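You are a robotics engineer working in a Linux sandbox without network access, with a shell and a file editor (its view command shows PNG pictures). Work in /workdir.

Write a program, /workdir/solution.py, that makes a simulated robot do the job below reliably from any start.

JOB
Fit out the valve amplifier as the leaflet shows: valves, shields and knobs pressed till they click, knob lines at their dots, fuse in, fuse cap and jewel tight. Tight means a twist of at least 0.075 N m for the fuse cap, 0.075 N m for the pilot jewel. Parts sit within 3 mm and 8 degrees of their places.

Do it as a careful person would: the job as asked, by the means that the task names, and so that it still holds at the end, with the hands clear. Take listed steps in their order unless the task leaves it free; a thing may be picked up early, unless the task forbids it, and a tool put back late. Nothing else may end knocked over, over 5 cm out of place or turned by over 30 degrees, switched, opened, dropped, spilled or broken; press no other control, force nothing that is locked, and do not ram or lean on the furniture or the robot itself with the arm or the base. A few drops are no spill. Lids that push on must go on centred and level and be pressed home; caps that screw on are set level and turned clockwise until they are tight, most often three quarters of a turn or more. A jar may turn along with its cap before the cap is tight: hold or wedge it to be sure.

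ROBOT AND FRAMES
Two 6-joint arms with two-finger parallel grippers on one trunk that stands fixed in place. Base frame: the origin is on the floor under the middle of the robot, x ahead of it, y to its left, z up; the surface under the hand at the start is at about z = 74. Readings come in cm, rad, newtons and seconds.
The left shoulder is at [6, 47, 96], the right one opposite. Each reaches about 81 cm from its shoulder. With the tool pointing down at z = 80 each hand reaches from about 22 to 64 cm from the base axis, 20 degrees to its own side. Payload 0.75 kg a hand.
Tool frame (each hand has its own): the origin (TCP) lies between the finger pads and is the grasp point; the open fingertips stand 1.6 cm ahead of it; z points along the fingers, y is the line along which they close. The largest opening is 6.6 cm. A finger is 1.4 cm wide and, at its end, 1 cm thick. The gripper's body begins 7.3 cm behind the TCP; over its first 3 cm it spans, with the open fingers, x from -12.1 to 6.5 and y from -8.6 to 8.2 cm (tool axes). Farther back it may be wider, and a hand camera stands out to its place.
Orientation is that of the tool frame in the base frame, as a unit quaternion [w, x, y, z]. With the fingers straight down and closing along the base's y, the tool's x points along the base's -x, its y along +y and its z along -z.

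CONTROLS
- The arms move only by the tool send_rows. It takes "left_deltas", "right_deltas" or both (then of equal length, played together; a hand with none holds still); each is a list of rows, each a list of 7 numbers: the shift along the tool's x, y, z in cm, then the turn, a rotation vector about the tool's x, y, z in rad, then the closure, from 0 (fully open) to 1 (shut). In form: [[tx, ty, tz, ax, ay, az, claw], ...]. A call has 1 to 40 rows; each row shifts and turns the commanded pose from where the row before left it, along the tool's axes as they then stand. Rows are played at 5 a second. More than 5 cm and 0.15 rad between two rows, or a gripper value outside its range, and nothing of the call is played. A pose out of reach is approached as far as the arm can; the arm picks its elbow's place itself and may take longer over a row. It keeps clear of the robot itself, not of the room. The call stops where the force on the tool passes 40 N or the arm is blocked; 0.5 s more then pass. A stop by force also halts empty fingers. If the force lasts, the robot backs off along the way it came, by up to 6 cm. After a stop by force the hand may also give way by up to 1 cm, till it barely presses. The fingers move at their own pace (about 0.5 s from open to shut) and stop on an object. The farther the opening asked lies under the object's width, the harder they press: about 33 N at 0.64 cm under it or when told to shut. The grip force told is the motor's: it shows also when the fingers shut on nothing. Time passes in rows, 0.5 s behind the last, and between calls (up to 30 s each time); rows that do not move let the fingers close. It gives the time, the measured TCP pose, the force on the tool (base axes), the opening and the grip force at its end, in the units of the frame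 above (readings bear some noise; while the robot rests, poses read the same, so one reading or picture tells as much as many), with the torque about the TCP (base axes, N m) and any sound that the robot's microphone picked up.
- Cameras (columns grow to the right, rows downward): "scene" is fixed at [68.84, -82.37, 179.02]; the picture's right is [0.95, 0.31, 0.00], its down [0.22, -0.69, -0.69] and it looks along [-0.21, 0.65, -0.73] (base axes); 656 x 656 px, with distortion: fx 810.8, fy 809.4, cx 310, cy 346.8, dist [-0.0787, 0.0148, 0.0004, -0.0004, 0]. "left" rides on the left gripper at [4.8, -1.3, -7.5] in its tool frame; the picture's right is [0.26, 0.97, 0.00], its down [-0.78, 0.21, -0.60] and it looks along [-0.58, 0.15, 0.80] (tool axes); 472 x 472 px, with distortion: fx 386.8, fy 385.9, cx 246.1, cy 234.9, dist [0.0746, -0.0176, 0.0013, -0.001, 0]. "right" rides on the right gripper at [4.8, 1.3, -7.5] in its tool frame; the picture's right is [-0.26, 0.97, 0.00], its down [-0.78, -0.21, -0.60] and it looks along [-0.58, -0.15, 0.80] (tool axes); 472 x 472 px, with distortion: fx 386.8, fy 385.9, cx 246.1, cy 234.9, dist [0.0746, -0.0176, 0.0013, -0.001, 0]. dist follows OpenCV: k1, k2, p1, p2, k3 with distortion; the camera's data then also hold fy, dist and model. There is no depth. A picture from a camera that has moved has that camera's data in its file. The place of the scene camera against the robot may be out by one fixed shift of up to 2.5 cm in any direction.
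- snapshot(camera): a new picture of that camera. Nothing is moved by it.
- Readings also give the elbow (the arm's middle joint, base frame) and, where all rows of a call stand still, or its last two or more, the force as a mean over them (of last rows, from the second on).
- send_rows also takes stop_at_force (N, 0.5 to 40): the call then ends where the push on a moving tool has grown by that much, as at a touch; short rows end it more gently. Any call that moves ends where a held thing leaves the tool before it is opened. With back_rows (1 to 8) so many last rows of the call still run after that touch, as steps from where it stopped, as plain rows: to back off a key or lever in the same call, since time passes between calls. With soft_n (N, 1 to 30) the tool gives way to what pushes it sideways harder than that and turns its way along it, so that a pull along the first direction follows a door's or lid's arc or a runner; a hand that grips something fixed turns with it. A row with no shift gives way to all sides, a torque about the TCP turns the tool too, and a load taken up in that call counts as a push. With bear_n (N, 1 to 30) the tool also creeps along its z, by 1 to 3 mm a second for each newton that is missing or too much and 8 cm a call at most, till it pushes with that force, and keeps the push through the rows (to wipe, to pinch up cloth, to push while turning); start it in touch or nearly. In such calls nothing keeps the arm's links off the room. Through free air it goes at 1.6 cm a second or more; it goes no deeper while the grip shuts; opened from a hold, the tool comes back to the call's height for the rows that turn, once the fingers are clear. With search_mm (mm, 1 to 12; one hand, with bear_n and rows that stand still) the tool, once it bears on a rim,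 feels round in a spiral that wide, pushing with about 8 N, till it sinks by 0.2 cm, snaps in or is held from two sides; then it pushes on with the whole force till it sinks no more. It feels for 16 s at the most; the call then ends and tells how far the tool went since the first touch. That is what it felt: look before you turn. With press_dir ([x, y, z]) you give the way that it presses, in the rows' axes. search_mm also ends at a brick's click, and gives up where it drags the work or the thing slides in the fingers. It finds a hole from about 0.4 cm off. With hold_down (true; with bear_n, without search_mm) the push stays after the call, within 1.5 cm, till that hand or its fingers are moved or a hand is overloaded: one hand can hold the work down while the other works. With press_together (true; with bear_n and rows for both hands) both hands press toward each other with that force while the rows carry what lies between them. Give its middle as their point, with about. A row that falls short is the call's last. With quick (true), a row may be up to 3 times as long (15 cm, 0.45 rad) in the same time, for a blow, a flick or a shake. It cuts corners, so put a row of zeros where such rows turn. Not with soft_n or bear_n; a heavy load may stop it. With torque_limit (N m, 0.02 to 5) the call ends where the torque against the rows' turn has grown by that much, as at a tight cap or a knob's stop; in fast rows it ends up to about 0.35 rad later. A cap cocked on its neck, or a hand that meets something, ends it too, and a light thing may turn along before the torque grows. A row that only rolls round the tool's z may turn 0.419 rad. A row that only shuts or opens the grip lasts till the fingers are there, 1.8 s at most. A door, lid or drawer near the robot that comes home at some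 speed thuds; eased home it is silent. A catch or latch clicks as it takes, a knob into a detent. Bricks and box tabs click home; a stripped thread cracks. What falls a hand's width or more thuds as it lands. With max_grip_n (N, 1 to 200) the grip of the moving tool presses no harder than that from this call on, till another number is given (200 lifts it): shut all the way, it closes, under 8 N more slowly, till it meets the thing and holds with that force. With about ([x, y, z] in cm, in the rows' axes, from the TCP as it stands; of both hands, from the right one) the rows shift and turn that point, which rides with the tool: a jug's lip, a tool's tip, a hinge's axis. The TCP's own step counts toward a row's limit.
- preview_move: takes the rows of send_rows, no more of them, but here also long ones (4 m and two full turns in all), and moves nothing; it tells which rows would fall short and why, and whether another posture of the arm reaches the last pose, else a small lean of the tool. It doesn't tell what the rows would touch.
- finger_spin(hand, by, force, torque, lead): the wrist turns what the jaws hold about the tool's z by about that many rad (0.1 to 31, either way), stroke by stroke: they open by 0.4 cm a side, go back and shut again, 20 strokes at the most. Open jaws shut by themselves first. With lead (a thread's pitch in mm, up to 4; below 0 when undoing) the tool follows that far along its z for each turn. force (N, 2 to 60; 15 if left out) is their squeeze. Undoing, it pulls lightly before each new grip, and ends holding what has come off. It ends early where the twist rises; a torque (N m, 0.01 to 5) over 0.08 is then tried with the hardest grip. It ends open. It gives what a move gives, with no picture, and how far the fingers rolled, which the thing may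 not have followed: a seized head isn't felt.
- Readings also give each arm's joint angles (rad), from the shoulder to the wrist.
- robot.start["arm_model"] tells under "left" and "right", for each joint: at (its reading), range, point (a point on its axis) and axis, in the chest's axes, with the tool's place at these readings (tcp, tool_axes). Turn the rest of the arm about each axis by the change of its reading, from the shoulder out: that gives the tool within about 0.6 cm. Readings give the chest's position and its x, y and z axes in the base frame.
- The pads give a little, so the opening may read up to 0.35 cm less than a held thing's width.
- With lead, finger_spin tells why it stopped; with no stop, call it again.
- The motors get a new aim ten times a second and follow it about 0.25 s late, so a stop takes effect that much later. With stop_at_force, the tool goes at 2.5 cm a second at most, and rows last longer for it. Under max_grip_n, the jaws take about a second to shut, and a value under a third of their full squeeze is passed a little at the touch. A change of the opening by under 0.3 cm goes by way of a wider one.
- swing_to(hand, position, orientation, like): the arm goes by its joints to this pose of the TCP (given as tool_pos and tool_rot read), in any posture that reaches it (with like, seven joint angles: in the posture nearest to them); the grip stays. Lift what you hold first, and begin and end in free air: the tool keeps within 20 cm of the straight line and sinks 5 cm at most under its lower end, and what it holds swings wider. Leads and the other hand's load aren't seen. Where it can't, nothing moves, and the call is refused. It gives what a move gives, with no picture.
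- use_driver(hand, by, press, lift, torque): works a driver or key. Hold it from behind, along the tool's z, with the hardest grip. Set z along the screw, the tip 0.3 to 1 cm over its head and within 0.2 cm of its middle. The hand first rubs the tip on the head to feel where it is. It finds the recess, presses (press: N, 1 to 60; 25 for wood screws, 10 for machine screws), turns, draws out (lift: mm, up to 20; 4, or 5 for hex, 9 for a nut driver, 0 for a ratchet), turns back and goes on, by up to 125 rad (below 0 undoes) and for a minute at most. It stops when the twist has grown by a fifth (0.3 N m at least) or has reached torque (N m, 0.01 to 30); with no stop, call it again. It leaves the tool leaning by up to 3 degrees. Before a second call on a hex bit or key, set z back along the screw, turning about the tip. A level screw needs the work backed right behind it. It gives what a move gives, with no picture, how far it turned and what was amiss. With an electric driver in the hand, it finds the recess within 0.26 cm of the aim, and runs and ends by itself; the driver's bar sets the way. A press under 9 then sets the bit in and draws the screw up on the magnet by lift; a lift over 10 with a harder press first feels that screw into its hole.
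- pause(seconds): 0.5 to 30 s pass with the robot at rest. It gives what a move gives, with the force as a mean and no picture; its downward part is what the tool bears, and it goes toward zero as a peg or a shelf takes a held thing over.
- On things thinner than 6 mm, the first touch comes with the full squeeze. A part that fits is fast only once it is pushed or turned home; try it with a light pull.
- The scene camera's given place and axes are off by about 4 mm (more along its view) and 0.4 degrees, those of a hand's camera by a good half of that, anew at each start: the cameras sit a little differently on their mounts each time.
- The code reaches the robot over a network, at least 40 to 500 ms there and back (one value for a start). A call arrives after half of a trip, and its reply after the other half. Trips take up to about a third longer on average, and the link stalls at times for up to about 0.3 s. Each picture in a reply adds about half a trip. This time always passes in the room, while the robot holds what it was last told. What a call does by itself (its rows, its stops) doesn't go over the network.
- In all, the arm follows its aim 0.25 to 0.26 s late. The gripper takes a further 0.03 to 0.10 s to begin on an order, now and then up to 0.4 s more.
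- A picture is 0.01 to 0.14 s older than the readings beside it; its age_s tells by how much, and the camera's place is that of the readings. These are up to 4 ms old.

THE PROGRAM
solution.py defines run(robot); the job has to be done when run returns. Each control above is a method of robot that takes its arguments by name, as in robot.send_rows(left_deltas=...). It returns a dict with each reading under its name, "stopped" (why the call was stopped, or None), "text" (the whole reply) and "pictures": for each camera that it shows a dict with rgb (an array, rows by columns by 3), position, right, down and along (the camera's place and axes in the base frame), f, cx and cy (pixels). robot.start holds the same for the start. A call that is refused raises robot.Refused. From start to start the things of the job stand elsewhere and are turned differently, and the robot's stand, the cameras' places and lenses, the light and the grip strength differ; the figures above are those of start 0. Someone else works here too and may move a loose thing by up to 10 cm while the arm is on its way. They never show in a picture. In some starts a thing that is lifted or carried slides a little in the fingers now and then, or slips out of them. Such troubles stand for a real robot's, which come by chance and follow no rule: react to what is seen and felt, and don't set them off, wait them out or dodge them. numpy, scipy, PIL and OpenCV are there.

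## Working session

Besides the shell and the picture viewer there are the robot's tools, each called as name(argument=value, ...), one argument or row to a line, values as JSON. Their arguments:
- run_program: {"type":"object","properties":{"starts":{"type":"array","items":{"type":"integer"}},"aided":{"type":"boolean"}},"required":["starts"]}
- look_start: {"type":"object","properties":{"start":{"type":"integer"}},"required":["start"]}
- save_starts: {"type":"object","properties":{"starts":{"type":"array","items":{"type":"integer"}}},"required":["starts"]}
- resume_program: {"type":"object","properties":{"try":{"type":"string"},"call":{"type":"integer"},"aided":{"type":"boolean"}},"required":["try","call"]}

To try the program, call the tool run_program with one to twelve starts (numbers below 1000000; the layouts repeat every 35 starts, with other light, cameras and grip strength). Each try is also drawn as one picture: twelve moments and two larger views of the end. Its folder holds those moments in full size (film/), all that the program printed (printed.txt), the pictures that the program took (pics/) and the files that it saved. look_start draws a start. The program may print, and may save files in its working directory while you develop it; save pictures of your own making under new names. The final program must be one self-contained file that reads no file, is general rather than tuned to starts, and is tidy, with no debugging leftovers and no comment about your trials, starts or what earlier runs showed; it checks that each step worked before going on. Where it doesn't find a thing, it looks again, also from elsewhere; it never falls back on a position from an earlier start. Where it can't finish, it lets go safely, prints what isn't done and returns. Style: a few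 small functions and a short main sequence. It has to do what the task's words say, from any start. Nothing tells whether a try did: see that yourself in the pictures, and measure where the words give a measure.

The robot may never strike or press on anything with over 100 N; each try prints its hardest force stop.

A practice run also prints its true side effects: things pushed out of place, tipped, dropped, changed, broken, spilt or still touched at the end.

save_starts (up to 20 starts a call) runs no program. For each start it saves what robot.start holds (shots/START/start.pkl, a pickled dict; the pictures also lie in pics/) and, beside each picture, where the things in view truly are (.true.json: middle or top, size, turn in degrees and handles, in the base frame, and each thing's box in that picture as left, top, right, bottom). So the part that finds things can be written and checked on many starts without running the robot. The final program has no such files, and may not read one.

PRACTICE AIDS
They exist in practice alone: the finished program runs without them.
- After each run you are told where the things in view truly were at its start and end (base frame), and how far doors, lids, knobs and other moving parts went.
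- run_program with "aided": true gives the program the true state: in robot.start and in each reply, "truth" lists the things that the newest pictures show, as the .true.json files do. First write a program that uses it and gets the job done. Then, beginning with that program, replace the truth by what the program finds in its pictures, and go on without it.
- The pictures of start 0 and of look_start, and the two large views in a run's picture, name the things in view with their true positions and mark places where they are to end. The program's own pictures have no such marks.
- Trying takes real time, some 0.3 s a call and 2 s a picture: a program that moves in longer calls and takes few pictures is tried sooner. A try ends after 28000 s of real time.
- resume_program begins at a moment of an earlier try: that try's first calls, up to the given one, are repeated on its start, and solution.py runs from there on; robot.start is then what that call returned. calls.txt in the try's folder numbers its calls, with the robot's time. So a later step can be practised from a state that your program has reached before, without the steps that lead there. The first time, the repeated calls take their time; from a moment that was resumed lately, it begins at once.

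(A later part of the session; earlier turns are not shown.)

```bash
cd /workdir && cat src/b_rig.py src/d_shape.py src/e_world.py
```

```text
# ---------------------------------------------------------------- cameras and calibration

TABLE, PLATE = 74.0, 79.7
LABELS = [('PILOT', -11.21, -7.89, 2.36), ('GAIN', -6.21, -7.89, 1.98), ('BASS', -1.69, -7.89, 2.21),
          ('MIDDLE', 2.81, -7.89, 3.18), ('TREBLE', 7.29, -7.89, 3.36), ('VOLUME', 11.77, -7.89, 3.46),
          ('FUSE', -11.0, -2.19, 2.11), ('PRE 1', -4.21, -2.09, 2.38), ('PRE 2', 2.84, -2.09, 2.33),
          ('PRE 3', 9.86, -2.09, 2.33), ('RECT', -4.2, 3.13, 2.19), ('POWER', 0.78, 3.13, 3.01),
          ('POWER', 5.58, 3.13, 3.01)] + [('.', -6.2 + 4.5 * i, -3.95, 0.54) for i in range(5)]


class View:
    """A picture, freed of its lens distortion, together with the best known pose of its camera."""
    WAYS = 12

    def __init__(self, picture, pose):
        self.pose, self.size = pose, len(picture['rgb'])
        self.lens = np.array([[picture['f'], 0, picture['cx']], [0, picture['fy'], picture['cy']], [0, 0, 1]])
        u, v = cv2.initUndistortRectifyMap(self.lens, np.array(picture['dist'], float), None, self.lens,
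                                           (self.size, self.size), cv2.CV_32FC1)
        self.rgb = cv2.remap(picture['rgb'], u, v, cv2.INTER_CUBIC, borderMode=cv2.BORDER_REPLICATE)
        self.valid = np.pad(((np.minimum(u, v) > 2) & (np.maximum(u, v) < self.size - 3))[1:-1, 1:-1], 1)

    def moved(self, pose):
        twin = copy(self)
        twin.pose = pose
        return twin

    def pixels(self, points, pose=None):
        pose = self.pose if pose is None else pose
        h = (points - pose[:3, 3]) @ pose[:3, :3] @ self.lens.T
        return h[..., :2] / np.maximum(h[..., 2:], 0.1)

    def sample(self, image, points, *layer):
        u, v = np.moveaxis(np.clip(self.pixels(points), 0, self.size - 1).astype(int), -1, 0)
        return image[(*layer, v, u)]

    def flat(self, image, frame, half_x, half_y, scale):
        """The image as it lies on the xy plane of a frame, with scale pixels to the cm."""
        nx, ny = round(half_x * scale), round(half_y * scale)
        warp = self.lens @ (inv(self.pose) @ frame)[:3, [0, 1, 3]] @ [[1, 0, -nx], [0, 1, -ny], [0, 0, scale]]
        return cv2.warpPerspective(image, warp, (2 * nx + 1, 2 * ny + 1), flags=cv2.WARP_INVERSE_MAP | 1)

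    def shows(self, points):
        """Which points lie in the picture and are not behind the camera's own fingers."""
        local, eye = place(self.eye @ inv(self.pose), points), self.eye[:3, 3]
        far = norm(local - eye, axis=1)[:, None]
        probes = eye + (local - eye) / far * np.minimum(np.linspace(2, 12, 26)[:, None, None], far - 0.1)
        return self.sample(self.valid, points) & ~in_fingers(probes, self.opening, 0.2).any(0)

    @cached_property
    def free(self):
        """The pixels that show the room rather than the fingers."""
        cover = np.zeros((self.size, self.size), np.uint8)
        for side in (-1, 1):
            corners = [(x, side * (self.opening / 2 + y), z) for z, *xy in FINGER[1:] for x in xy[:2] for y in xy[2:]]
            cv2.fillConvexPoly(cover, cv2.convexHull(np.int32(self.pixels(np.array(corners), self.eye))), 1)
        return self.valid & (maximum_filter(cover, 11) == 0)

    @cached_property
    def edges(self):
        """For each direction, how far a pixel stands out as a sharp edge (0 to 255)."""
        image, (x, y) = np.sqrt(self.rgb.astype(np.float32) + 20), np.meshgrid(*[np.arange(-5, 6)] * 2)
        maps = []
        for angle in np.arange(self.WAYS) * np.pi / self.WAYS:
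            across, along = x * np.cos(angle) + y * np.sin(angle), y * np.cos(angle) - x * np.sin(angle)
            kernel = across * np.exp(-across ** 2 / 1.5 - along ** 2 / 10)
            slope = cv2.filter2D(image, -1, kernel / (kernel * across).sum())
            slope = np.sqrt(cv2.transform(slope * slope, np.ones((1, 3))))
            maps.append(np.clip(slope / (cv2.GaussianBlur(slope, (0, 0), 3.0) + 0.04) - 0.9, 0, 1.7) * 150)
        return np.array(maps, np.uint8)

    @cached_property
    def coarse(self):
        """The edges, widened, and less what any direction would find there."""
        wide = maximum_filter(self.edges, (1, 5, 5))
        return np.int8((wide - 0.8 * wide.mean(0)) / 2) * self.free

    @cached_property
    def busy(self):
        return maximum_filter(cv2.blur(self.edges.max(0), (5, 5)), 25) > 60

    def across(self, points, ways):
        """Pixels of edge points, the edges' normals in the picture and the numbers of their directions."""
        uv = self.pixels(points)
        normal = (self.pixels(points + 0.02 * ways) - uv)[:, ::-1] * [1, -1]
        normal /= norm(normal, axis=1)[:, None] + 1e-12
        return uv, normal, np.rint(np.arctan2(normal[:, 1], normal[:, 0]) / np.pi * self.WAYS).astype(int) % self.WAYS


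def lettering(text, width, scale):
    """A label of the chassis as a flat picture."""
    ink = np.zeros((120, 600), np.uint8)
    if text == '.':
        cv2.circle(ink, (60, 60), 50, 255, -1)
    cv2.putText(ink, text, (20, 80), cv2.FONT_HERSHEY_SIMPLEX, 2.0, 255, 8)
    x, y, w, h = cv2.boundingRect(ink)
    ink = cv2.resize(ink[y:y + h, x:x + w][::-1], (round(width * 100), 54 if text == '.' else 60))
    ink = cv2.GaussianBlur(np.pad(ink, 60).astype(np.float32), (0, 0), 50 / scale + 2)
    size = [2 * round(half * scale) + 1 for half in (width / 2 + 0.2, 0.5)]
    warp = np.c_[np.eye(2) * 100 / scale, (np.array(ink.shape[::-1]) - 1) / 2 - (np.array(size) - 1) * 50 / scale]
    return cv2.warpAffine(ink, warp, size, flags=cv2.WARP_INVERSE_MAP | cv2.INTER_LINEAR)


def best_match(image, pattern):
    """Score and offset from the middle, in pixels, of the best match of a pattern."""
    grain = np.random.default_rng(0).normal(0, 0.004, image.shape).astype(np.float32)
    score = np.pad(cv2.matchTemplate(image + grain, pattern, cv2.TM_CCOEFF_NORMED), 1, constant_values=-1)
    j, i = np.unravel_index(score.argmax(), score.shape)
    fine = [(a - c) / (2 * (a - 2 * b + c) - 1e-9) for a, b, c in (score[j, i - 1:i + 2], score[j - 1:j + 2, i])]
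    return score[j, i], np.array([i, j]) + fine - (np.array(score.shape[::-1]) - 1) / 2


def find_board(view, image, pattern, height, scale, around):
    """Score and pose (x, y, yaw) of a flat pattern anywhere within 36 cm of a point."""
    found = []
    for yaw in np.arange(-180, 180, 3) * DEG:
        frame = shift(*around[:2], height) @ turn('z', yaw)
        score, offset = best_match(view.flat(image, frame, 36, 36, scale), pattern)
        found.append((score, np.r_[place(frame, [np.r_[offset / scale, 0]])[0, :2], yaw]))
    return max(found, key=lambda f: f[0])


def redness(rgb):
    red, green, _ = cv2.split(np.float32(rgb))
    return np.clip((red - green) / (red + green + 12), 0.05, 0.3) - 0.1


def plate_pattern(scale):
    x, y = np.meshgrid(np.arange(-15.5, 15.51, 1 / scale), np.arange(-10.5, 10.51, 1 / scale))
    red = ((abs(x) < 14) & (abs(y) < 9) & ~((y > 2.5) & (abs(x) > 7.8))).astype(np.float32)
    for _, lx, ly, width in LABELS:
        red[(abs(x - lx) < width / 2) & (abs(y - ly) < 0.35)] = 0.2
    for sx, sy in [(0.8, 5.8), (5.6, 5.8), (-4.2, 0.2), (2.8, 0.2), (9.8, 0.2), (-11, -0.4)]:
        red[np.hypot(x - sx, y - sy) < 1.7] = 0
    return cv2.GaussianBlur(red, (0, 0), 1)


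def find_labels(view, chassis, reach):
    """Places on the chassis and pixels of the labels seen within reach of where they are expected."""
    red, green, _ = cv2.split(np.float32(view.rgb))
    white, scale, found = np.minimum((green + 6) / (red + 12), 1), 10 if reach > 0.6 else 25, []
    for text, x, y, width in LABELS:
        frame = chassis @ shift(x, y)
        ends = view.pixels(place(frame, [[-width / 2, 0, 0], [width / 2, 0, 0]]))
        if ends.min() < 10 or ends.max() > view.size - 11 or (text == '.' and reach > 0.6):
            continue
        patch = view.flat(white, frame, width / 2 + 0.2 + reach, 0.5 + reach, scale)
        score, offset = best_match(patch, lettering(text, width, scale))
        if score > (0.85 if text == '.' else 0.62) and abs(offset).max() < reach * scale - 1:
            found.append([x, y, 0, *view.pixels(place(frame, [np.r_[offset / scale, 0]]))[0], score])
    return np.array(found).reshape(-1, 6)


def solve(residual, x, spread, rounds=6):
    """Robust Gauss-Newton fit about a prior x with covariance spread: result, covariance, residuals."""
    prior, stiff, x = x, inv(spread), x.copy()
    for k in range(rounds):
        r = residual(x)
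        J = np.array([residual(x + d) - r for d in np.eye(len(x)) * 1e-4]).T / 1e-4
        weight = 1 / (1 + (r / max(2.0, 2 * np.median(abs(r)))) ** 2)
        H = J.T * weight @ J + stiff
        x -= np.linalg.solve(H, J.T @ (weight * r) + stiff @ (x - prior))
    return x, inv(H), residual(x)


class Rig:
    """Kalman estimate of each arm's joint offsets and camera mount, and of the chassis pose."""
    ARM = np.r_[0.02, 0.03, 0.03, 0.04, 0.06, 0.04, [0.2] * 3, [0.006] * 3]
    SHOT = np.r_[[0.03] * 3, [0.0015] * 3]

    def __init__(self, start):
        self.mount = {h: inv(read_pose(start, h)) @ camera_pose(start['pictures'][h]) for h in SIDE}
        self.x, self.spread = np.zeros(27), np.diag(np.r_[self.ARM, self.ARM, 3, 3, 0.2] ** 2)

    def offsets(self, hand, x=None):
        return (self.x if x is None else x)[12 * (hand == 'right'):][:12]

    def chassis(self, x=None):
        x = self.x if x is None else x
        return shift(*x[24:26], PLATE) @ turn('z', x[26])

    def tool(self, hand, q, x=None):
        return forward(hand, q + self.offsets(hand, x)[:6])

    def eye(self, hand, x=None):
        """The camera's pose in the tool frame."""
        return self.mount[hand] @ step(self.offsets(hand, x)[6:])

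    def view(self, hand, picture, opening):
        q = inverse(hand, camera_pose(picture) @ inv(self.mount[hand]))
        view = View(picture, self.tool(hand, q) @ self.eye(hand))
        view.hand, view.q, view.eye, view.opening, view.labels = hand, q, self.eye(hand), opening, 0
        return view

    def learn(self, view, reaches=(0.4,)):
        """Refine the estimate and the view's pose by the labels in it; tells how many were found."""
        n, guess = len(self.x), self.chassis()
        spread = np.diag(np.r_[np.zeros(n), self.SHOT ** 2])
        spread[:n, :n] = self.spread

        def camera(x):
            return self.tool(view.hand, view.q, x) @ self.eye(view.hand, x) @ step(x[n:])

        seen = view
        for reach in reaches:
            found = find_labels(seen, guess, reach)
            if len(found) < (4 if reach > 0.6 else 2):
                return 0
            x, after, misses = solve(lambda x: (view.pixels(place(self.chassis(x), found[:, :3]), camera(x))
                                                - found[:, 3:5]).ravel() / 0.3, np.r_[self.x, np.zeros(6)], spread)
            seen, guess = view.moved(camera(x)), self.chassis(x)
        good = int((norm(misses.reshape(-1, 2), axis=1) < 4).sum())
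        view.shot=x[n:]/self.SHOT  #DBG
        if good < max(2, 0.6 * len(found)):
            return 0
        self.x, self.spread, view.pose, view.labels = x[:n], after[:n, :n], seen.pose, good
        return good


# ---------------------------------------------------------------- round shapes and their edges in a picture

def dome(radius, start, top):
    return [(radius * np.cos(a), start + (top - start) * np.sin(a)) for a in np.arange(0, 90, 18) * DEG] + [(0, top)]


class Shape:
    """A body of revolution: (radius, height) corners from foot to top, rings that mark it, a core seen through it."""

    def __init__(self, profile, rings=(), core=(0, 0, 0)):
        self.profile = corner = np.array(profile, float)
        self.radius, self.height = corner.max(0)
        along = np.diff(corner, axis=0)
        length = norm(along, axis=1)
        along /= length[:, None]
        normal, spacing = along[:, ::-1] * [1, -1], min(0.4, 0.12 + self.height / 20)
        self.sides = np.array([[*(corner[i] + along[i] * length[i] * (k + 0.5) / n), *normal[i]]
                               for i in range(len(along)) if normal[i, 0] > 0.2
                               for n in [max(1, round(length[i] / spacing))] for k in range(n)]
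                              + [[core[0], h, 1, 0] for h in np.arange(*core[1:], spacing)])
        rims = [(*corner[i + 1], *normal[i], *normal[i + 1]) for i in range(len(along) - 1)]
        rims += [(*ring, *ring[2:]) for ring in rings]
        self.rims = np.array([[*rim, 2 * np.pi * (k + 0.5) / n, i >= len(along) - 1] for i, rim in enumerate(rims)
                              for n in [round(2 * np.pi * rim[0] / spacing) + 3] for k in range(n)])
        self.levels = np.linspace(0, self.height, 80)
        self.girth = np.array([max(np.interp(h, b[:, 1], b[:, 0]) for b in (corner[i:i + 2] for i in range(len(along)))
                                   if b[0, 1] <= h <= b[1, 1]) for h in self.levels])
        self.thickness = 2 * self.radius_at(self.height / 2)

    def radius_at(self, height):
        return np.interp(height, self.levels, self.girth, -1, -1)

    def edges(self, pose, eye):
        """Points and directions of the edges that the shape at this pose shows to an eye."""
        ex, ey, up = place(inv(pose), [eye])[0]
        out = max(np.hypot(ex, ey), 1e-6)
        r, h, nr, nh = self.sides.T
        cos = (r - nh * (up - h) / nr) / out
        r, h, nr, nh, cos = (np.tile(v[abs(cos) < 0.95], 2) for v in (r, h, nr, nh, cos))
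        sin = np.sqrt(1 - cos ** 2) * np.repeat([1, -1], len(cos) // 2)
        points, ways = np.c_[r * cos, r * sin, h], np.c_[-nh * cos, -nh * sin, nr]
        r, h, ar, ah, br, bh, angle, mark = self.rims.T
        cos, sin = np.cos(angle), np.sin(angle)
        below, above = (a * (out * cos - r) + b * (up - h) > 0 for a, b in ((ar, ah), (br, bh)))
        sharp, convex = (ar * br + ah * bh < 0.8) | (mark > 0), ar * bh - ah * br > 0
        seen = (below & above & sharp) | ((below != above) & convex)
        points = np.r_[points, np.c_[r * cos, r * sin, h][seen]]
        ways = np.r_[ways, np.c_[-sin, cos, 0 * r][seen]]
        rays = [out, 0, up] - points
        probes = points + rays / norm(rays, axis=1)[:, None] * np.geomspace(0.15, 6, 10)[:, None, None]
        seen = (np.hypot(probes[..., 0], probes[..., 1]) > self.radius_at(probes[..., 2]) - 0.04).all(0)
        seen |= np.hypot(*points.T[:2]) < self.radius_at(points[:, 2]) - 0.2 - 9 * (ways[:, 2] < 1)
        frame = pose @ turn('z', np.arctan2(ey, ex))
        return place(frame, points[seen]), ways[seen] @ frame[:3, :3].T


def big_valve(top):
    return Shape([(0, 0), (0.9, 0), (0.97, 0.3), (0.97, 1.1), (1.6, 1.1), (1.6, 3.1), (1.48, 3.15),
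                  *dome(1.48, top - 1.3, top)], core=(0.93, 4.2, top - 2.3))


SHAPES = {
    'rectifier': big_valve(9.3),
    'power': big_valve(7.9),
    'preamp': Shape([(0, 0), (0.62, 0), (0.62, 0.7), (1.05, 0.7), *dome(1.05, 4.6, 5.5)], core=(0.67, 1.9, 3.6)),
    'shield': Shape([(0, 0), (1.3, 0), (1.3, 6.2), (0, 6.2)], [(0.7, 6.2, 0, 1)]),
    'fuse': Shape([(0, 0), (0.3, 0), (0.3, 3.2), (0, 3.2)]),
    'cap': Shape([(0, 0), (1.05, 0), (1.05, 2.2), (0, 2.2)], [(0.62, 0, 0, -1)]),
    'jewel': Shape([(0, 0), (1.04, 0), (1.04, 1.38), (0.76, 1.38), (0.76, 1.62), (0.39, 2.12), (0, 2.12)]),
    'knob': Shape([(0, 0), (1.3, 0), (1.3, 0.3), (1.0, 0.3), (1.0, 1.7), (0, 1.7)], [(0.3, 0, 0, -1)]),
}


RACK_TOP, RACK_HALF = 75.6, (8.5, 14.4)
LEAFLET_FACE, LEAFLET_HALF = turn('x', 61 * DEG) @ shift(21, 15.2), (21, 15.2)


# ---------------------------------------------------------------- what stands where

# Seats on the chassis in the leaflet's order, with the height of the rim and that of the seated part's foot.
Seat = namedtuple('Seat', 'kind x y rim foot')
SEATS = [Seat(*seat) for seat in (
         [('rectifier', -4.2, 5.8, 1.22, 0.0), ('power', 0.8, 5.8, 1.22, 0.0), ('power', 5.6, 5.8, 1.22, 0.0)]
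         + [('preamp', x, 0.2, 0.97, 0.2) for x in (-4.2, 2.8, 9.8)]
         + [('shield', x, 0.2, 0.97, 0.12) for x in (-4.2, 2.8, 9.8)]
         + [('fuse', -11.0, -0.4, 2.15, 0.45), ('cap', -11.0, -0.4, 2.15, 1.4), ('jewel', -11.2, -5.8, 1.05, 0.45)]
         + [('knob', -6.2 + 4.5 * i, -5.8, 1.1, 0.1) for i in range(5)])]
# Holes in the rack: kind, the x of each, their y and their depth.
RACK_HOLES = [(kind, (-5.65, 0, 5.65), y, depth) for kind, y, depth in
              [('rectifier', 12, 1.1), ('power', 12, 1.1), ('preamp', 2.4, 0.7)]] + [('fuse', (0,), -2.4, 1.2)]
SOCKET_RADIUS = {'rectifier': 1.6, 'power': 1.6, 'preamp': 1.15, 'fuse': 0.65, 'jewel': 0.7, 'knob': 0.3}


class Part:
    def __init__(self, kind, pose):
        self.kind, self.shape, self.pose, self.seated = kind, SHAPES[kind], pose, False

    @property
    def middle(self):
        return (self.pose @ shift(z=self.shape.height / 2))[:3, 3]

    @property
    def lying(self):
        return abs(self.pose[2, 2]) < 0.5


def box(frame, low, high, rounded=False):
    return inv(frame @ shift(*np.add(low, high) / 2)), np.subtract(high, low) / 2, rounded


def cylinder(frame, radius, height):
    return box(frame, [-radius, -radius, 0], [radius, radius, height], True)


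def clearance(solids, points, reach=3.0):
    """Distance of points from the nearest solid, negative inside, and at most reach."""
    flat = np.float32(points).reshape(-1, 3)
    least = np.full(len(flat), reach, np.float32)
    if len(flat):
        low, high, flat = flat.min(0), flat.max(0), np.ascontiguousarray(flat.T)
        for into, half, rounded in solids:
            if (abs(into[:3] @ [*(low + high) / 2, 1]) < abs(into[:3, :3]) @ (high - low) / 2 + half + reach).all():
                x, y, z = np.float32(into[:3, :3]) @ flat + np.float32(into[:3, 3:])
                a, b, c = np.float32(half)
                side = np.sqrt(x * x + y * y) - a if rounded else np.maximum(abs(x) - a, abs(y) - b)
                least = np.minimum(least, np.maximum(side, abs(z) - c))
    return least.reshape(np.shape(points)[:-1])


class World:
    """The robot's arms and all that has been seen on the bench."""

    def __init__(self, robot):
        self.rig = Rig(robot.start)
        self.arms = {hand: Arm(robot, self.rig, hand) for hand in SIDE}
        self.robot, self.parts, self.rack, self.leaflet = robot, [], None, None
        self.rig.x[24:] = 60, -15, -45 * DEG

    def seat(self, seat):
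        return self.rig.chassis() @ shift(seat.x, seat.y, seat.foot)

    def furniture(self):
        """The chassis, the leaflet and the wall; what is not yet found gets generous room."""
        chassis = self.rig.chassis()
        solids = [box(shift(), [-30, -70, 80], [19, 70, 87]), box(chassis, [-14, -9, -6], [14, 9, 0]),
                  box(chassis, [-13.3, 2.3, 0], [-7.3, 9, 5.8]), box(chassis, [8.3, 3.3, 0], [13.5, 8.7, 4.6])]
        if self.leaflet is None:
            solids.append(box(chassis @ shift(0, 11, -6) @ turn('x', 61 * DEG), [-22, 0, -20], [40, 33, 0]))
        else:
            solids.append(box(self.leaflet @ LEAFLET_FACE, [-21, -15.2, -4], [21, 15.2, 0]))
        rack = chassis @ shift(-26, -3, -4.1) if self.rack is None else self.rack
        return solids + [box(rack, [-70, 27.3, 10], [70, 40, 15.5]), box(rack, [-70, 32.5, -2], [70, 60, 90])]

    def solids(self, skip=None):
        solids = self.furniture()
        if self.rack is not None:
            solids.append(box(self.rack, [-RACK_HALF[0], -RACK_HALF[1], -2], [*RACK_HALF, 0]))
        solids += [cylinder(self.rig.chassis() @ shift(x, y), SOCKET_RADIUS[kind], rim)
                   for kind, x, y, rim, _ in SEATS if kind in SOCKET_RADIUS]
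        return solids + [cylinder(p.pose, p.shape.radius, p.shape.height) for p in self.parts if p is not skip and p.pose is not None]

    def slack(self, poses, opening, skip=None, floor=TABLE, load=None, extra=()):
        """The room to spare about the hand, and about the points of its load, at each of these tool poses."""
        points, need = hand_points(opening)
        if load is not None:
            points, need = np.r_[points, load], np.r_[need, np.zeros(len(load))]
        points = place(poses, points)
        return (np.minimum(clearance(self.solids(skip) + list(extra), points), points[..., 2] - floor) - need).min(-1)
```

```bash
cd /workdir && cat src/f_move.py src/g_see.py src/i_plan.py
```

```text
# ---------------------------------------------------------------- getting about

SAFE_HEIGHT = 85.0  # no loose part stands taller


class Trouble(Exception):
    """A step did not work out."""


def strain(q):
    """How awkward postures are; infinite where the arm can't take them."""
    bend, margin = q[..., 2] - ELBOW_SET, np.minimum(q - JOINT_MIN, JOINT_MAX - q).min(-1)
    cost = 0.3 * q[..., 3] ** 2 + 0.04 * q[..., 5] ** 2 + 4 * np.maximum(0.6 - bend, 0) + 3 * np.maximum(0.45 - q[..., 4], 0)
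    return np.where((bend > 0.3) & (margin > 0.12) & (q[..., 4] > 0.14) & (abs(q[..., 3]) < 1.9), cost, np.inf)


def raised(arm, pose, height):
    """The pose lifted, and drawn toward the shoulder as far as the arm's length demands."""
    pose = shift(z=height) @ pose
    wrist = pose[:3, 3] - HAND * pose[:3, 2] - shoulder(arm.hand)
    return shift(*wrist * min(0.0, 60.0 / norm(wrist) - 1)) @ pose


def load_points(arm):
    if arm.part is None:
        return None
    shape = arm.part.shape
    angle, height = grid(np.arange(6) * np.pi / 3, np.linspace(0, shape.height, 4)).T
    return place(arm.hold, np.c_[shape.radius * np.cos(angle), shape.radius * np.sin(angle), height])


def find_path(world, arm, goal, opening):
    """Postures that lead up from where the hand is, across over everything, and down to the goal."""
    start, load, home = arm.pose, load_points(arm), arm.joints(home_pose(arm.hand))
    opening = max(arm.opening, opening)
    others = [box(other.pose, [-13, -10, -26], [8, 10, 3]) for other in world.arms.values() if other is not arm]

    def room(path):
        steps = np.concatenate([np.linspace(a, b, 2 + int(abs(b - a).max() / 0.05)) for a, b in zip(path, path[1:])])
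        return world.slack(arm.rig.tool(arm.hand, steps), opening, arm.part, SAFE_HEIGHT, load, others).min()

    def column(pose, extra):
        heights = np.arange(0, 24, 1.5)
        poses = np.array([raised(arm, pose, h) for h in heights])
        free = world.slack(poses, opening, arm.part, SAFE_HEIGHT, load) > 0.8
        return list(arm.joints(poses[:free.argmax() + 1 + extra]))

    options = []
    for via, extra in grid([0, 1], [0, 2, 4, 7]):
        up, down = column(start, extra), column(goal, extra)[::-1]
        across = [up[-1]] + [np.r_[home[:4], home[4], (up[-1][5] + down[0][5]) / 2]] * via + [down[0]]
        options.append((min(room(across), 0.7), -len(options), up[1:], across[1:], down[1:]))
        if options[-1][0] >= 0.7:
            break
    spare, _, *path = max(options)
    if spare < -0.3:
        raise Trouble('no free way')
    return path


def travel(world, arm, goal, opening=None):
    for other in world.arms.values():
        if other is not arm and norm(other.pose[:3, 3] - home_pose(other.hand)[:3, 3]) > 4:
            go(world, other, home_pose(other.hand))
    go(world, arm, goal, opening)


def go(world, arm, goal, opening=None):
    """Take the hand to a pose; with opening, set its fingers once it is up and clear."""
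    up, across, down = find_path(world, arm, goal, opening or 0.0)
    arrived = not up or arm.follow(up, 1.5, rest=0)
    if opening:
        arm.claw = 1 - opening / 6.6
    if not (arrived and arm.follow(across, 3.0 if arm.part else 4.0) and (not down or arm.follow(down, 1.5))):
        raise Trouble('the arm was stopped on its way')


def home_pose(hand):
    return shift(25, -36 * SIDE[hand], 107) @ turn('z', 30 * DEG * SIDE[hand]) @ turn('y', np.pi)


def look_at(world, target, distance, earlier=(), hands=SIDE, reaches=(0.4,), twist=0.0):
    """Take a picture of a point, from a direction (with twist: a wrist posture) unlike those of earlier views."""
    slant, bearing, roll = (grid([5, 18, 30, 42, 54], np.arange(0, 360, 30), np.arange(0, 360, 20)) * DEG).T
    cameras = (shift(*target) @ turn('z', bearing) @ turn('y', slant) @ shift(z=distance) @ turn('x', np.pi)
               @ turn('z', roll) @ turn('x', -10 * DEG))
    base, options = 3 * (slant - 27 * DEG) ** 2, []
    for view in earlier:
        near = norm(cameras[:, :3, 3] - target - distance * unit(view.pose[:3, 3] - target), axis=1) / distance
        base = base + 3 * np.exp(-(near / 0.45) ** 2)
    for hand in hands:
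        arm, poses = world.arms[hand], cameras @ inv(world.rig.eye(hand))
        q = arm.joints(poses)
        cost = base + 0.5 * strain(q) + 0.1 * abs(q - arm.q).sum(-1)
        for view in earlier:
            cost = cost + twist * (view.hand == hand) * np.exp(-((q - view.q)[:, 3:] ** 2).sum(-1))
        best = np.argsort(cost)[:150]
        free = world.slack(poses[best], 6.6, None, SAFE_HEIGHT) > 1.0
        options += [(cost[i], i, arm.hand, poses[i]) for i in best[free] if cost[i] < np.inf][:1]
    if not options:
        return None
    *_, hand, pose = min(options, key=lambda option: option[0])
    travel(world, world.arms[hand], pose, 6.6)
    return world.arms[hand].look(reaches)


# ---------------------------------------------------------------- finding shapes in pictures

def in_sight(view, points, solids):
    """Which points the view shows, with neither fingers nor solids in front of them."""
    rays = view.pose[:3, 3] - points
    probes = points + rays / norm(rays, axis=1)[:, None] * np.arange(0.8, 16, 1.2)[:, None, None]
    return view.shows(points) & (clearance(solids, probes, 0.1) > -0.15).all(0)


def fit(shape, pose, views, frame, spread, solids=(), rounds=3):
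    """Move a shape about a frame, within spread (cm, rad), till its edges meet those seen; gives pose and score."""
    spread, rng, moved = np.array(spread, float), np.random.default_rng(0), np.zeros(6)
    for k in range(rounds):
        now, width = frame @ step(moved) @ inv(frame) @ pose, spread * 0.45 ** k
        slopes, profiles, offsets = [], [], np.arange(-60, 61) * 0.5 * (2 if k == 0 else 1)
        for view in views:
            points, ways = shape.edges(now, view.pose[:3, 3])
            seen = in_sight(view, points, solids)
            points, (uv, normal, way) = points[seen], view.across(points[seen], ways[seen])
            nudges = [place(frame @ step(moved + d) @ inv(step(moved)) @ inv(frame), points) for d in np.eye(6) * 1e-3]
            slopes.append(((view.pixels(np.array(nudges)) - uv) * normal).sum(-1).T * 1e3)
            u, v = np.moveaxis(uv[:, None] + offsets[:, None] * normal[:, None], -1, 0)
            profiles.append(map_coordinates(view.edges, [way[:, None] + 0 * u, v, u], np.float32, order=1) / 255)
        slopes, profiles = np.concatenate(slopes) / (offsets[1] - offsets[0]), np.concatenate(profiles)
        if len(profiles) < 12:
            return pose, 0.0
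        best, rows = np.zeros(6), np.arange(len(profiles))
        for scale in (1.0, 0.5, 0.25):
            blur = max(0.6, 0.12 * scale * np.median(norm(slopes * width, axis=1)))
            smooth = gaussian_filter1d(profiles, blur)
            tries = best + np.r_[np.zeros((1, 6)), rng.normal(size=(250, 6))] * width * scale
            scores = smooth[rows, np.clip(np.rint(tries @ slopes.T).astype(int) + 60, 0, 120)].mean(1)
            ranks = np.argsort(scores * np.exp(-0.01 * (((moved + tries) / (spread + 1e-9)) ** 2).sum(1)))
            best = tries[ranks[-1]] if scale > 0.25 else tries[ranks[-4:]].mean(0)
        moved += best
    score = profiles[rows, np.clip(np.rint(slopes @ best).astype(int) + 60, 0, 120)].sum() / (len(rows) + 10)
    return frame @ step(moved) @ inv(frame) @ pose, float(score)


def find_chassis(world):
    """Find the chassis, then calibrate each arm and its camera on the labels."""
    rig, views = world.rig, []
    for spot in [(58, -15), (56, -6), (58, -26), (64, -15), (48, -15)]:
        view = look_at(world, np.array([*spot, PLATE]), 34, views, ['right'], ())
        if view is not None:
            views.append(view)
            rig.x[24:] = find_board(view, redness(view.rgb), plate_pattern(3), PLATE, 3, spot)[1]
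            if rig.learn(view, (2.5, 1.0, 0.4)):
                break
            rig.x[24:] = 60, -15, -45 * DEG
    else:
        raise Trouble('the chassis was not found')
    for hand, x, distance in [('right', 3, 24), ('right', -4, 20), ('right', 5, 20), ('right', -6, 26), ('right', 0, 22),
                              ('left', -5, 30), ('left', -7, 26), ('left', -6, 30), ('left', -8, 24)]:
        target = (rig.chassis() @ shift(x, -3))[:3, 3]
        views += filter(None, [look_at(world, target, distance, views[-4:], [hand], (2.5, 1.0, 0.4), 3.0)])
    return views


# ---------------------------------------------------------------- choosing grasps

GRIP_HEIGHTS = {'rectifier': (4.6, 6.0, 7.3), 'power': (4.3, 5.2, 6.1), 'preamp': (3.0, 3.9), 'shield': (3.4, 4.4, 5.3),
                'fuse': (2.65,), 'cap': (1.25,), 'jewel': (0.9,), 'knob': (1.05,)}
TURNED = ('cap', 'jewel', 'knob')
YAWS = turn('z', np.arange(0, 360, 15) * DEG)
STROKE = 60 * DEG


def open_width(part):
    return part.shape.thickness + 1.0


def all_holds(kind):
    """A part's pose in the tool frame, for each way to hold it across its axis."""
    height, slant = grid(GRIP_HEIGHTS[kind], np.arange(-180, 180, 7.5) * DEG).T
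    return PAD @ turn('y', slant - np.pi) @ shift(z=-height)


def grasp_costs(world, arm, part, pose, holds, exact=True, seated=False):
    """The cost of each hold, at each yaw about the part's axis, of a part at a pose; exact minds all obstacles."""
    tools, lift = pose @ YAWS @ inv(holds)[:, None], 7.0 if seated and part.kind == 'shield' else 3.0
    tilt = np.arccos(np.clip(-tools[..., 2, 2], -1, 1))
    cost = np.where(tilt < 85 * DEG, (2.0 if seated else 1.0) * tilt ** 2, np.inf)
    for height in (0.0, lift):
        cost[cost < np.inf] += strain(arm.joints(shift(z=height) @ tools[cost < np.inf])) / 2
    (points, need), able = hand_points(open_width(part)), cost < np.inf
    room = (tools[able][:, 2, :3] @ points.T + tools[able][:, 2, 3:] - TABLE - need).min(-1)
    for height in (0, 1.5, 3.5, 6, 9) if exact else ():
        if (room > 0).any():
            room[room > 0] = np.minimum(room[room > 0], world.slack(shift(z=height) @ tools[able][room > 0], open_width(part), part))
    cost[able] += np.where(room > 0, 5 * np.maximum(0.6 - room, 0) ** 2, np.inf)
    if seated and part.kind in TURNED:
        cost = maximum_filter1d(cost, 5, mode='wrap')
    return cost + seated * 0.08 * (inv(holds) @ PAD)[:, None, 2, 3]


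def relay_poses(world, part):
    """Free places, some way apart, where a part could be stood or laid between two grasps."""
    spots, solids, poses = bench(world, 1.5), world.solids(part), []
    spots = spots[(spots[:, 2] < PLATE) & (norm(spots - shoulder('right'), axis=1) < 76)]
    for tilt, yaw in [(0, 0)] + [(90, yaw) for yaw in np.arange(0, 360, 30) * DEG]:
        rest = resting(part.kind, tilt, yaw)
        axis = spots[:, None] + place(rest, np.linspace([0, 0, 0], [0, 0, part.shape.height], 4)) * [1, 1, 0]
        rim = (axis[:, :, None] + 1.5 * YAWS[::4, :3, 0]).reshape(len(spots), -1, 3)
        room = np.minimum(clearance(solids[:6] + solids[7:], axis + UP, 6.0).min(1) - part.shape.radius,
                          table_margin(world, axis).min(1))
        room[(support(world, rim) != spots[:, 2:]).any(1) | (hole_distance(world, axis).min(1) < 2.4)] = 0
        for _ in range(10 if tilt == 0 else 5):
            best = (room - 0.04 * norm(spots - shoulder('right'), axis=1)).argmax()
            if room[best] > 1.8:
                poses.append(shift(*spots[best]) @ rest)
            room[norm(spots - spots[best], axis=1) < 5] = -9
    return poses


def cheapest_route(world, part, stops):
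    """Cost and first leg (arm, hold, next stop) of the best chain of grasps from the first stop to the second."""
    holds, arms, known = all_holds(part.kind), list(world.arms.values()), set()
    costs = np.array([[grasp_costs(world, arm, part, pose, holds, False, i == 1).min(-1) for arm in arms]
                      for i, pose in enumerate(stops)])
    while True:
        legs = (costs[:, None] + costs).reshape(len(stops), len(stops), -1)
        total, after = dijkstra(legs.min(-1) + 2.5, indices=1, return_predecessors=True)
        if total[0] == np.inf:
            return np.inf, None, None, None
        route = [0]
        while route[-1] != 1:
            route.append(after[route[-1]])
        ways = [divmod(legs[a, b].argmin(), len(holds)) for a, b in zip(route, route[1:])]
        unsure = {(stop, hand) for i, (hand, _) in enumerate(ways) for stop in route[i:i + 2]} - known
        if not unsure:
            LOG('route',part.kind,round(total[0],1),[(arms[h].hand[0],round(-180+7.5*(w%48)),GRIP_HEIGHTS[part.kind][w//48],stops[b][:3,3].round(),round(stops[b][2,2])) for (h,w),b in zip(ways,route[1:])],len(known))  #DBG
            return total[0], arms[ways[0][0]], holds[ways[0][1]], None if route[1] == 1 else stops[route[1]]
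        for stop, hand in unsure:
            costs[stop, hand] = grasp_costs(world, arms[hand], part, stops[stop], holds, True, stop == 1).min(-1)
        known |= unsure


def plan(world, part, seat):
    """The arm and the hold for a part's next move, and where to set it down (None: at its seat)."""
    cost, *leg = cheapest_route(world, part, [part.pose, world.seat(seat)])
    if cost > 7:
        cost, *leg = cheapest_route(world, part, [part.pose, world.seat(seat)] + relay_poses(world, part))
    if cost == np.inf:
        raise Trouble(f'no way to take the {part.kind} to its seat')
    return leg


def best_yaw(world, arm, part, pose, hold, seated=False, liking=0.0):
    """The part's pose turned about its axis so as to suit the hand best."""
    cost = grasp_costs(world, arm, part, pose, hold[None], True, seated)[0] + liking
    if cost.min() == np.inf:
        raise Trouble(f'the hand finds no room at the {part.kind}')
    return YAWS[cost.argmin()]
```

```bash
cd /workdir && cat src/h_find.py; cat src/x_dev.py; cat mk.sh; cat mock.py
```

```text
# ---------------------------------------------------------------- the survey of the bench

def fit_board(views, images, pose, face, half, spread, solids):
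    """Slide and turn a rectangle on the table till it holds what is bright in the images, and only that."""
    rng, best = np.random.default_rng(0), np.zeros(3)
    along = np.linspace(-0.95, 0.95, 14)
    rim = np.r_[grid(along, [-1, 1], [0]), grid([-1, 1], along, [0])]
    for k in range(9):
        band = (abs(rim) == 1) * rim * max(0.25, 2.5 * 0.7 ** k)
        points = place(face, np.r_[rim * [*half, 0] - band, rim * [*half, 0] + band])
        tries = best + np.r_[np.zeros((1, 3)), rng.normal(size=(300, 3))] * spread * 0.65 ** k
        score, spots = 0, place(pose @ shift(*tries.T[:2]) @ turn('z', tries[:, 2]), points)
        for view, image in zip(views, images):
            seen = view.sample(view.free, spots) & in_sight(view, spots[0], solids)
            inside, outside = np.split(np.where(seen, view.sample(image, spots), np.nan), 2, axis=1)
            score = score + np.nansum(inside - outside, 1)
        best = tries[np.argsort(score)[-3:]].mean(0)
    return pose @ shift(*best[:2]) @ turn('z', best[2])


def tint(view, warm, cool, low, high):
    """How much one colour channel outweighs another."""
    warm, cool = np.float32(view.rgb[..., warm]), np.float32(view.rgb[..., cool])
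    return np.clip((warm - cool) / (warm + cool + 40), low, high)


def find_furniture(world, views):
    solids, guess = world.furniture()[1:4], world.rig.chassis() @ shift(-26.5, 4.5, RACK_TOP - PLATE)
    world.rack = fit_board(views, [tint(view, 1, 2, 0.03, 0.16) for view in views], guess, shift(), RACK_HALF,
                           [1.5, 4, 0.1], solids)
    world.leaflet = fit_board(views, [tint(view, 0, 1, -0.06, 0.05) for view in views],
                              world.rack @ shift(19, 9.5, TABLE - RACK_TOP), LEAFLET_FACE, LEAFLET_HALF, [2, 1.2, 0.05], solids)


def support(world, points):
    """The height of what a thing would rest on at these places."""
    on_rack = (abs(place(inv(world.rack), points)[..., :2]) < RACK_HALF).all(-1)
    on_plate = (abs(place(inv(world.rig.chassis()), points)[..., :2]) < (14, 9)).all(-1)
    return np.where(on_plate, PLATE, np.where(on_rack, RACK_TOP, TABLE))


def hole_distance(world, points):
    holes = place(world.rack, [(x, y, 0) for _, xs, y, _ in RACK_HOLES for x in xs])
    return norm((points[..., None, :] - holes)[..., :2], axis=-1).min(-1)


def table_margin(world, points):
    """How far inside the table's edges points lie."""
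    x, y, _ = np.moveaxis(place(inv(world.rack), points), -1, 0)
    return np.minimum(np.minimum(y + 22, 31 - y), np.minimum(0.65 * x + 0.76 * y + 20, x + 27))


def bench(world, spacing):
    """Places on the table, the rack and the chassis where a loose part may be."""
    spots = place(world.rack, grid(np.arange(-26, 44, spacing), np.arange(-22, 30, spacing), [0]))
    spots = spots[table_margin(world, spots) > 0]
    spots[:, 2] = support(world, spots)
    chassis_x, leaflet_x = (place(inv(frame), spots)[:, 0] for frame in (world.rig.chassis(), world.leaflet))
    return spots[(clearance(world.furniture(), spots + UP) > 0.5) & ((leaflet_x < -0.5) | (spots[:, 2] == PLATE)) & (chassis_x < 14)]


def resting(kind, tilt, yaw):
    """The pose of a part that stands, lies or stands on its head at the origin."""
    shape = SHAPES[kind]
    lift = shape.thickness / 2 if tilt == 90 else shape.height / 2
    return turn('z', yaw) @ shift(z=lift) @ turn('y', tilt * DEG) @ shift(z=-shape.height / 2)


def sightings(world, views, spots):
    solids = world.furniture()
    return np.array([in_sight(view, spots + UP, solids) & (norm(spots - view.pose[:3, 3], axis=1) < 42) for view in views])


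def busy_tiles(world, views, spots):
    """The places that show edges in most views, tile by tile, with the views that show them."""
    busy, free = (np.array([view.sample(getattr(view, name), spots + UP) for view in views]) for name in ('busy', 'free'))
    spots = spots[((busy & free).sum(0) >= np.maximum(2, 0.6 * free.sum(0)))
                  & (clearance([cylinder(p.pose, p.shape.radius, p.shape.height) for p in world.parts], spots + UP) > 0.6)]
    spots = spots[hole_distance(world, spots) > 1.2]
    tiles, numbers = [], spots // [6, 6, 1] @ [1, 100, 10000]
    for tile in (spots[numbers == number] for number in np.unique(numbers)):
        seen = sightings(world, views, tile)
        best = np.argsort(0.005 * norm([view.pose[:3, 3] - tile[0] for view in views], axis=1) - seen.mean(1))[:6]
        tiles.append((tile, [(views[i], seen[i]) for i in best if seen[i].any()]))
    return [tile for tile in tiles if len(tile[1]) >= 2]


def sweep(kind, tilt, tiles, views, count):
    """The parts of a kind, at a tilt, whose edges would best match those in the pictures."""
    shape, found, parts = SHAPES[kind], [], []
    for yaw in np.arange(0, 360, 20 if shape.height > 4 else 30) * DEG if tilt == 90 else [0]:
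        rest = resting(kind, tilt, yaw)
        for spots, sights in tiles:
            middle, total, weight = spots.mean(0), 0, 0.7
            for view, seen in sights:
                points, ways = shape.edges(shift(*middle) @ rest, view.pose[:3, 3])
                points, ways = points[::1 + len(points) // 50], ways[::1 + len(points) // 50]
                hits = view.sample(view.coarse, points + (spots - middle)[:, None], view.across(points, ways)[2])
                total, weight = total + seen * hits.mean(1), weight + seen
            score = total / weight / 128
            for _ in range(3):
                best = score.argmax()
                found.append((score[best], spots[best], rest))
                score[norm(spots - spots[best], axis=1) < 1.8] = -9
    half = shift(z=shape.height / 2)
    for score, spot, rest in sorted(found, key=lambda f: -f[0]):
        part = Part(kind, shift(*spot) @ rest)
        if len(parts) < 20 and all(norm(part.middle - other.middle) > 1.8 for _, other in parts):
            parts += [(score, part)] + [(score, Part(kind, part.pose @ half @ turn('x', np.pi) @ inv(half)))] * (tilt == 90)
    parts.sort(key=lambda pair: -pair[0] - 0.6 * paint(pair[1], nearest(views, pair[1].middle, 4), []))
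    return [part for _, part in parts[:count * (1 + (tilt == 90))]]


def paint(part, views, solids):
    """How well a part's colours suit its kind, as a bonus or a penalty for its score."""
    heights, reach = {'rectifier': ([2.5, 3.0], 1.55), 'power': ([2.5, 3.0], 1.55), 'jewel': ([1.8], 0.3),
                      'knob': ([1.2], 0.3), 'cap': ([1.2], 0.3)}.get(part.kind, ([2.0], 0.1))
    angle, height = grid(np.arange(12) * np.pi / 6, heights).T
    circle, found = np.c_[np.cos(angle), np.sin(angle), 0 * angle], []
    skin, outward = place(part.pose, reach * circle + height[:, None] * UP), circle @ part.pose[:3, :3].T
    for view in views:
        seen = in_sight(view, skin, solids) & (((view.pose[:3, 3] - skin) * outward).sum(1) > -99 * (reach < 1))
        if seen.sum() > 2:
            red, green, blue = view.sample(view.rgb, skin[seen]).T + 6.0
            around = view.sample(view.rgb, skin.mean(0) + (part.shape.radius + 1.2) * circle)[:, 2] + 6.0
            found.append((np.median(blue) / np.median(around), np.percentile(1 - 3 * green / (red + green + blue), 75)))
    bright, red = part.look = np.median(found, 0) if found else (0.5, 0.033)
    bonus = {'cap': 0.5 - bright, 'jewel': red - 0.15, 'rectifier': 4 * (red - 0.033), 'power': 4 * (0.033 - red)}
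    return np.clip(bonus.get(part.kind, min(bright - 0.45, 0.15 - red, 0.0)), -0.15, 0.04)


def nearest(views, point, count):
    return sorted((view for view in views if view.shows(point[None])[0]), key=lambda view: norm(view.pose[:3, 3] - point))[:count]


def refit(world, part, views, spread=0.3):
    """Bring a resting part's pose into line with the pictures; tells how sure they make it."""
    views, solids = nearest(views, part.middle, 6), world.solids(part)
    if not views:
        return 0.0
    swing = part.lying * spread / part.shape.height ** 0.5
    part.pose, score = fit(part.shape, part.pose, views, shift(*part.middle), [spread, spread, 0.08, 0, 0, swing], solids)
    unusual = part.pose[2, 2] < 0.5 and part.kind not in ('rectifier', 'power', 'knob')
    return score + paint(part, views, solids) - 0.06 * unusual


def missing(world):
    return Counter(seat.kind for seat in SEATS) - Counter(part.kind for part in world.parts)


def find_parts(world, views, spots):
    """Add to the world those of its missing parts that the views show at these places, the surest first."""
    candidates = [Part(kind, world.rack @ shift(x, y, -depth)) for kind, xs, y, depth in RACK_HOLES for x in xs
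                  if kind in missing(world)]
    scored = [(refit(world, part, views) + 0.05, part) for part in candidates]
    for tilts, enough in (([], 0.35), ([0], 0.3), ([180, 90], 0.19)):
        tiles = busy_tiles(world, views, spots) if tilts and missing(world) else []
        scored += [(refit(world, part, views), part) for kind, count in missing(world).items() for tilt in tilts
                   if tilt != 180 or kind in ('knob', 'cap') for part in sweep(kind, tilt, tiles, views, count + 3)]
        for score, part in sorted(scored, key=lambda pair: -pair[0]):
            axis = place(part.pose, np.linspace([0, 0, 0], [0, 0, part.shape.height], 5))
            others = [cylinder(p.pose, p.shape.thickness / 2, p.shape.height) for p in world.parts]
            if score > enough and part.kind in missing(world) and clearance(others, axis).min() > 0.3 * part.shape.thickness:
                part.score = score  #DBG
                world.parts.append(part)
    world.scored = scored  #DBG


def survey(world, spots, views=()):
    """Look at these places till each has been seen from three sides, and find the missing parts there."""
    views, marks, tried = list(views), spots[::97], 0.0
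    while missing(world):
        seen = sightings(world, views, marks) if views else np.zeros((0, len(marks)), bool)
        want = np.maximum(3 - seen.sum(0) - tried, 0)
        near = norm(marks - marks[:, None], axis=-1) < 9
        best = (near @ want).argmax()
        if near[best] @ want < 4:
            return find_parts(world, views, spots)
        tried = tried + 0.6 * near[best]
        views += filter(None, [look_at(world, marks[best] + UP, 29, [v for v, s in zip(views, seen[:, best]) if s])])
cat src/[a-y]_*.py x_dev.py $1 > solution.py
"""Kinematic stand-in for the robot: catches crashes before a real run."""
import pickle,sys,os,numpy as np
os.makedirs('/tmp/mock',exist_ok=True);src=open('/workdir/solution.py').read();os.chdir('/tmp/mock');os.system('rm -f pics.pk')
G={};exec(compile(src,'solution.py','exec'),G);globals().update({k:v for k,v in G.items() if k[0]!='_'})
import glob,json
class Mock:
    class Refused(Exception): pass
    def __init__(s,n):
        s.start=pickle.load(open(f'/workdir/shots/{n}/start.pkl','rb'));s.T={h:read_pose(s.start,h) for h in SIDE};s.o={h:6.6 for h in SIDE}
        s.start['truth']=sum([json.load(open(f))['things'] for f in glob.glob(f'/workdir/shots/{n}/pics/*.true.json')],[])
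        s.m={h:inv(s.T[h])@camera_pose(s.start['pictures'][h]) for h in SIDE}
    def reply(s):
        r=dict(s.start,stopped=None)
        for h in SIDE: r[h+'_tool_pos']=s.T[h][:3,3];r[h+'_tool_rot']=np.roll(Rotation.from_matrix(s.T[h][:3,:3]).as_quat(),1);r[h+'_opening']=s.o[h]
        return r
    def send_rows(s,**k):
        for h in SIDE:
            for r in k.get(h+'_deltas',[]):
                assert norm(r[:3])<=5 and norm(r[3:6])<=.15,r
                s.T[h]=s.T[h]@step(r[:6]);s.o[h]=6.6*(1-r[6])
        return s.reply()
    def snapshot(s,camera):
        C=s.T[camera]@s.m[camera];return dict(s.reply(),pictures={camera:dict(s.start['pictures'][camera],position=C[:3,3],right=C[:3,0],down=C[:3,1],along=C[:3,2])})
if __name__=='__main__':
    m=Mock(int(sys.argv[1]));ch=[t for t in m.start['truth'] if 'chassis' in t['name']][0]
    G['find_board']=lambda *a:(1,np.r_[ch['centre'][:2],ch['yaw']*DEG]);G['Rig'].learn=lambda *a:5
    G['run'](m);print(open('log.txt').read())cat: src/x_dev.py: No such file or directory
```

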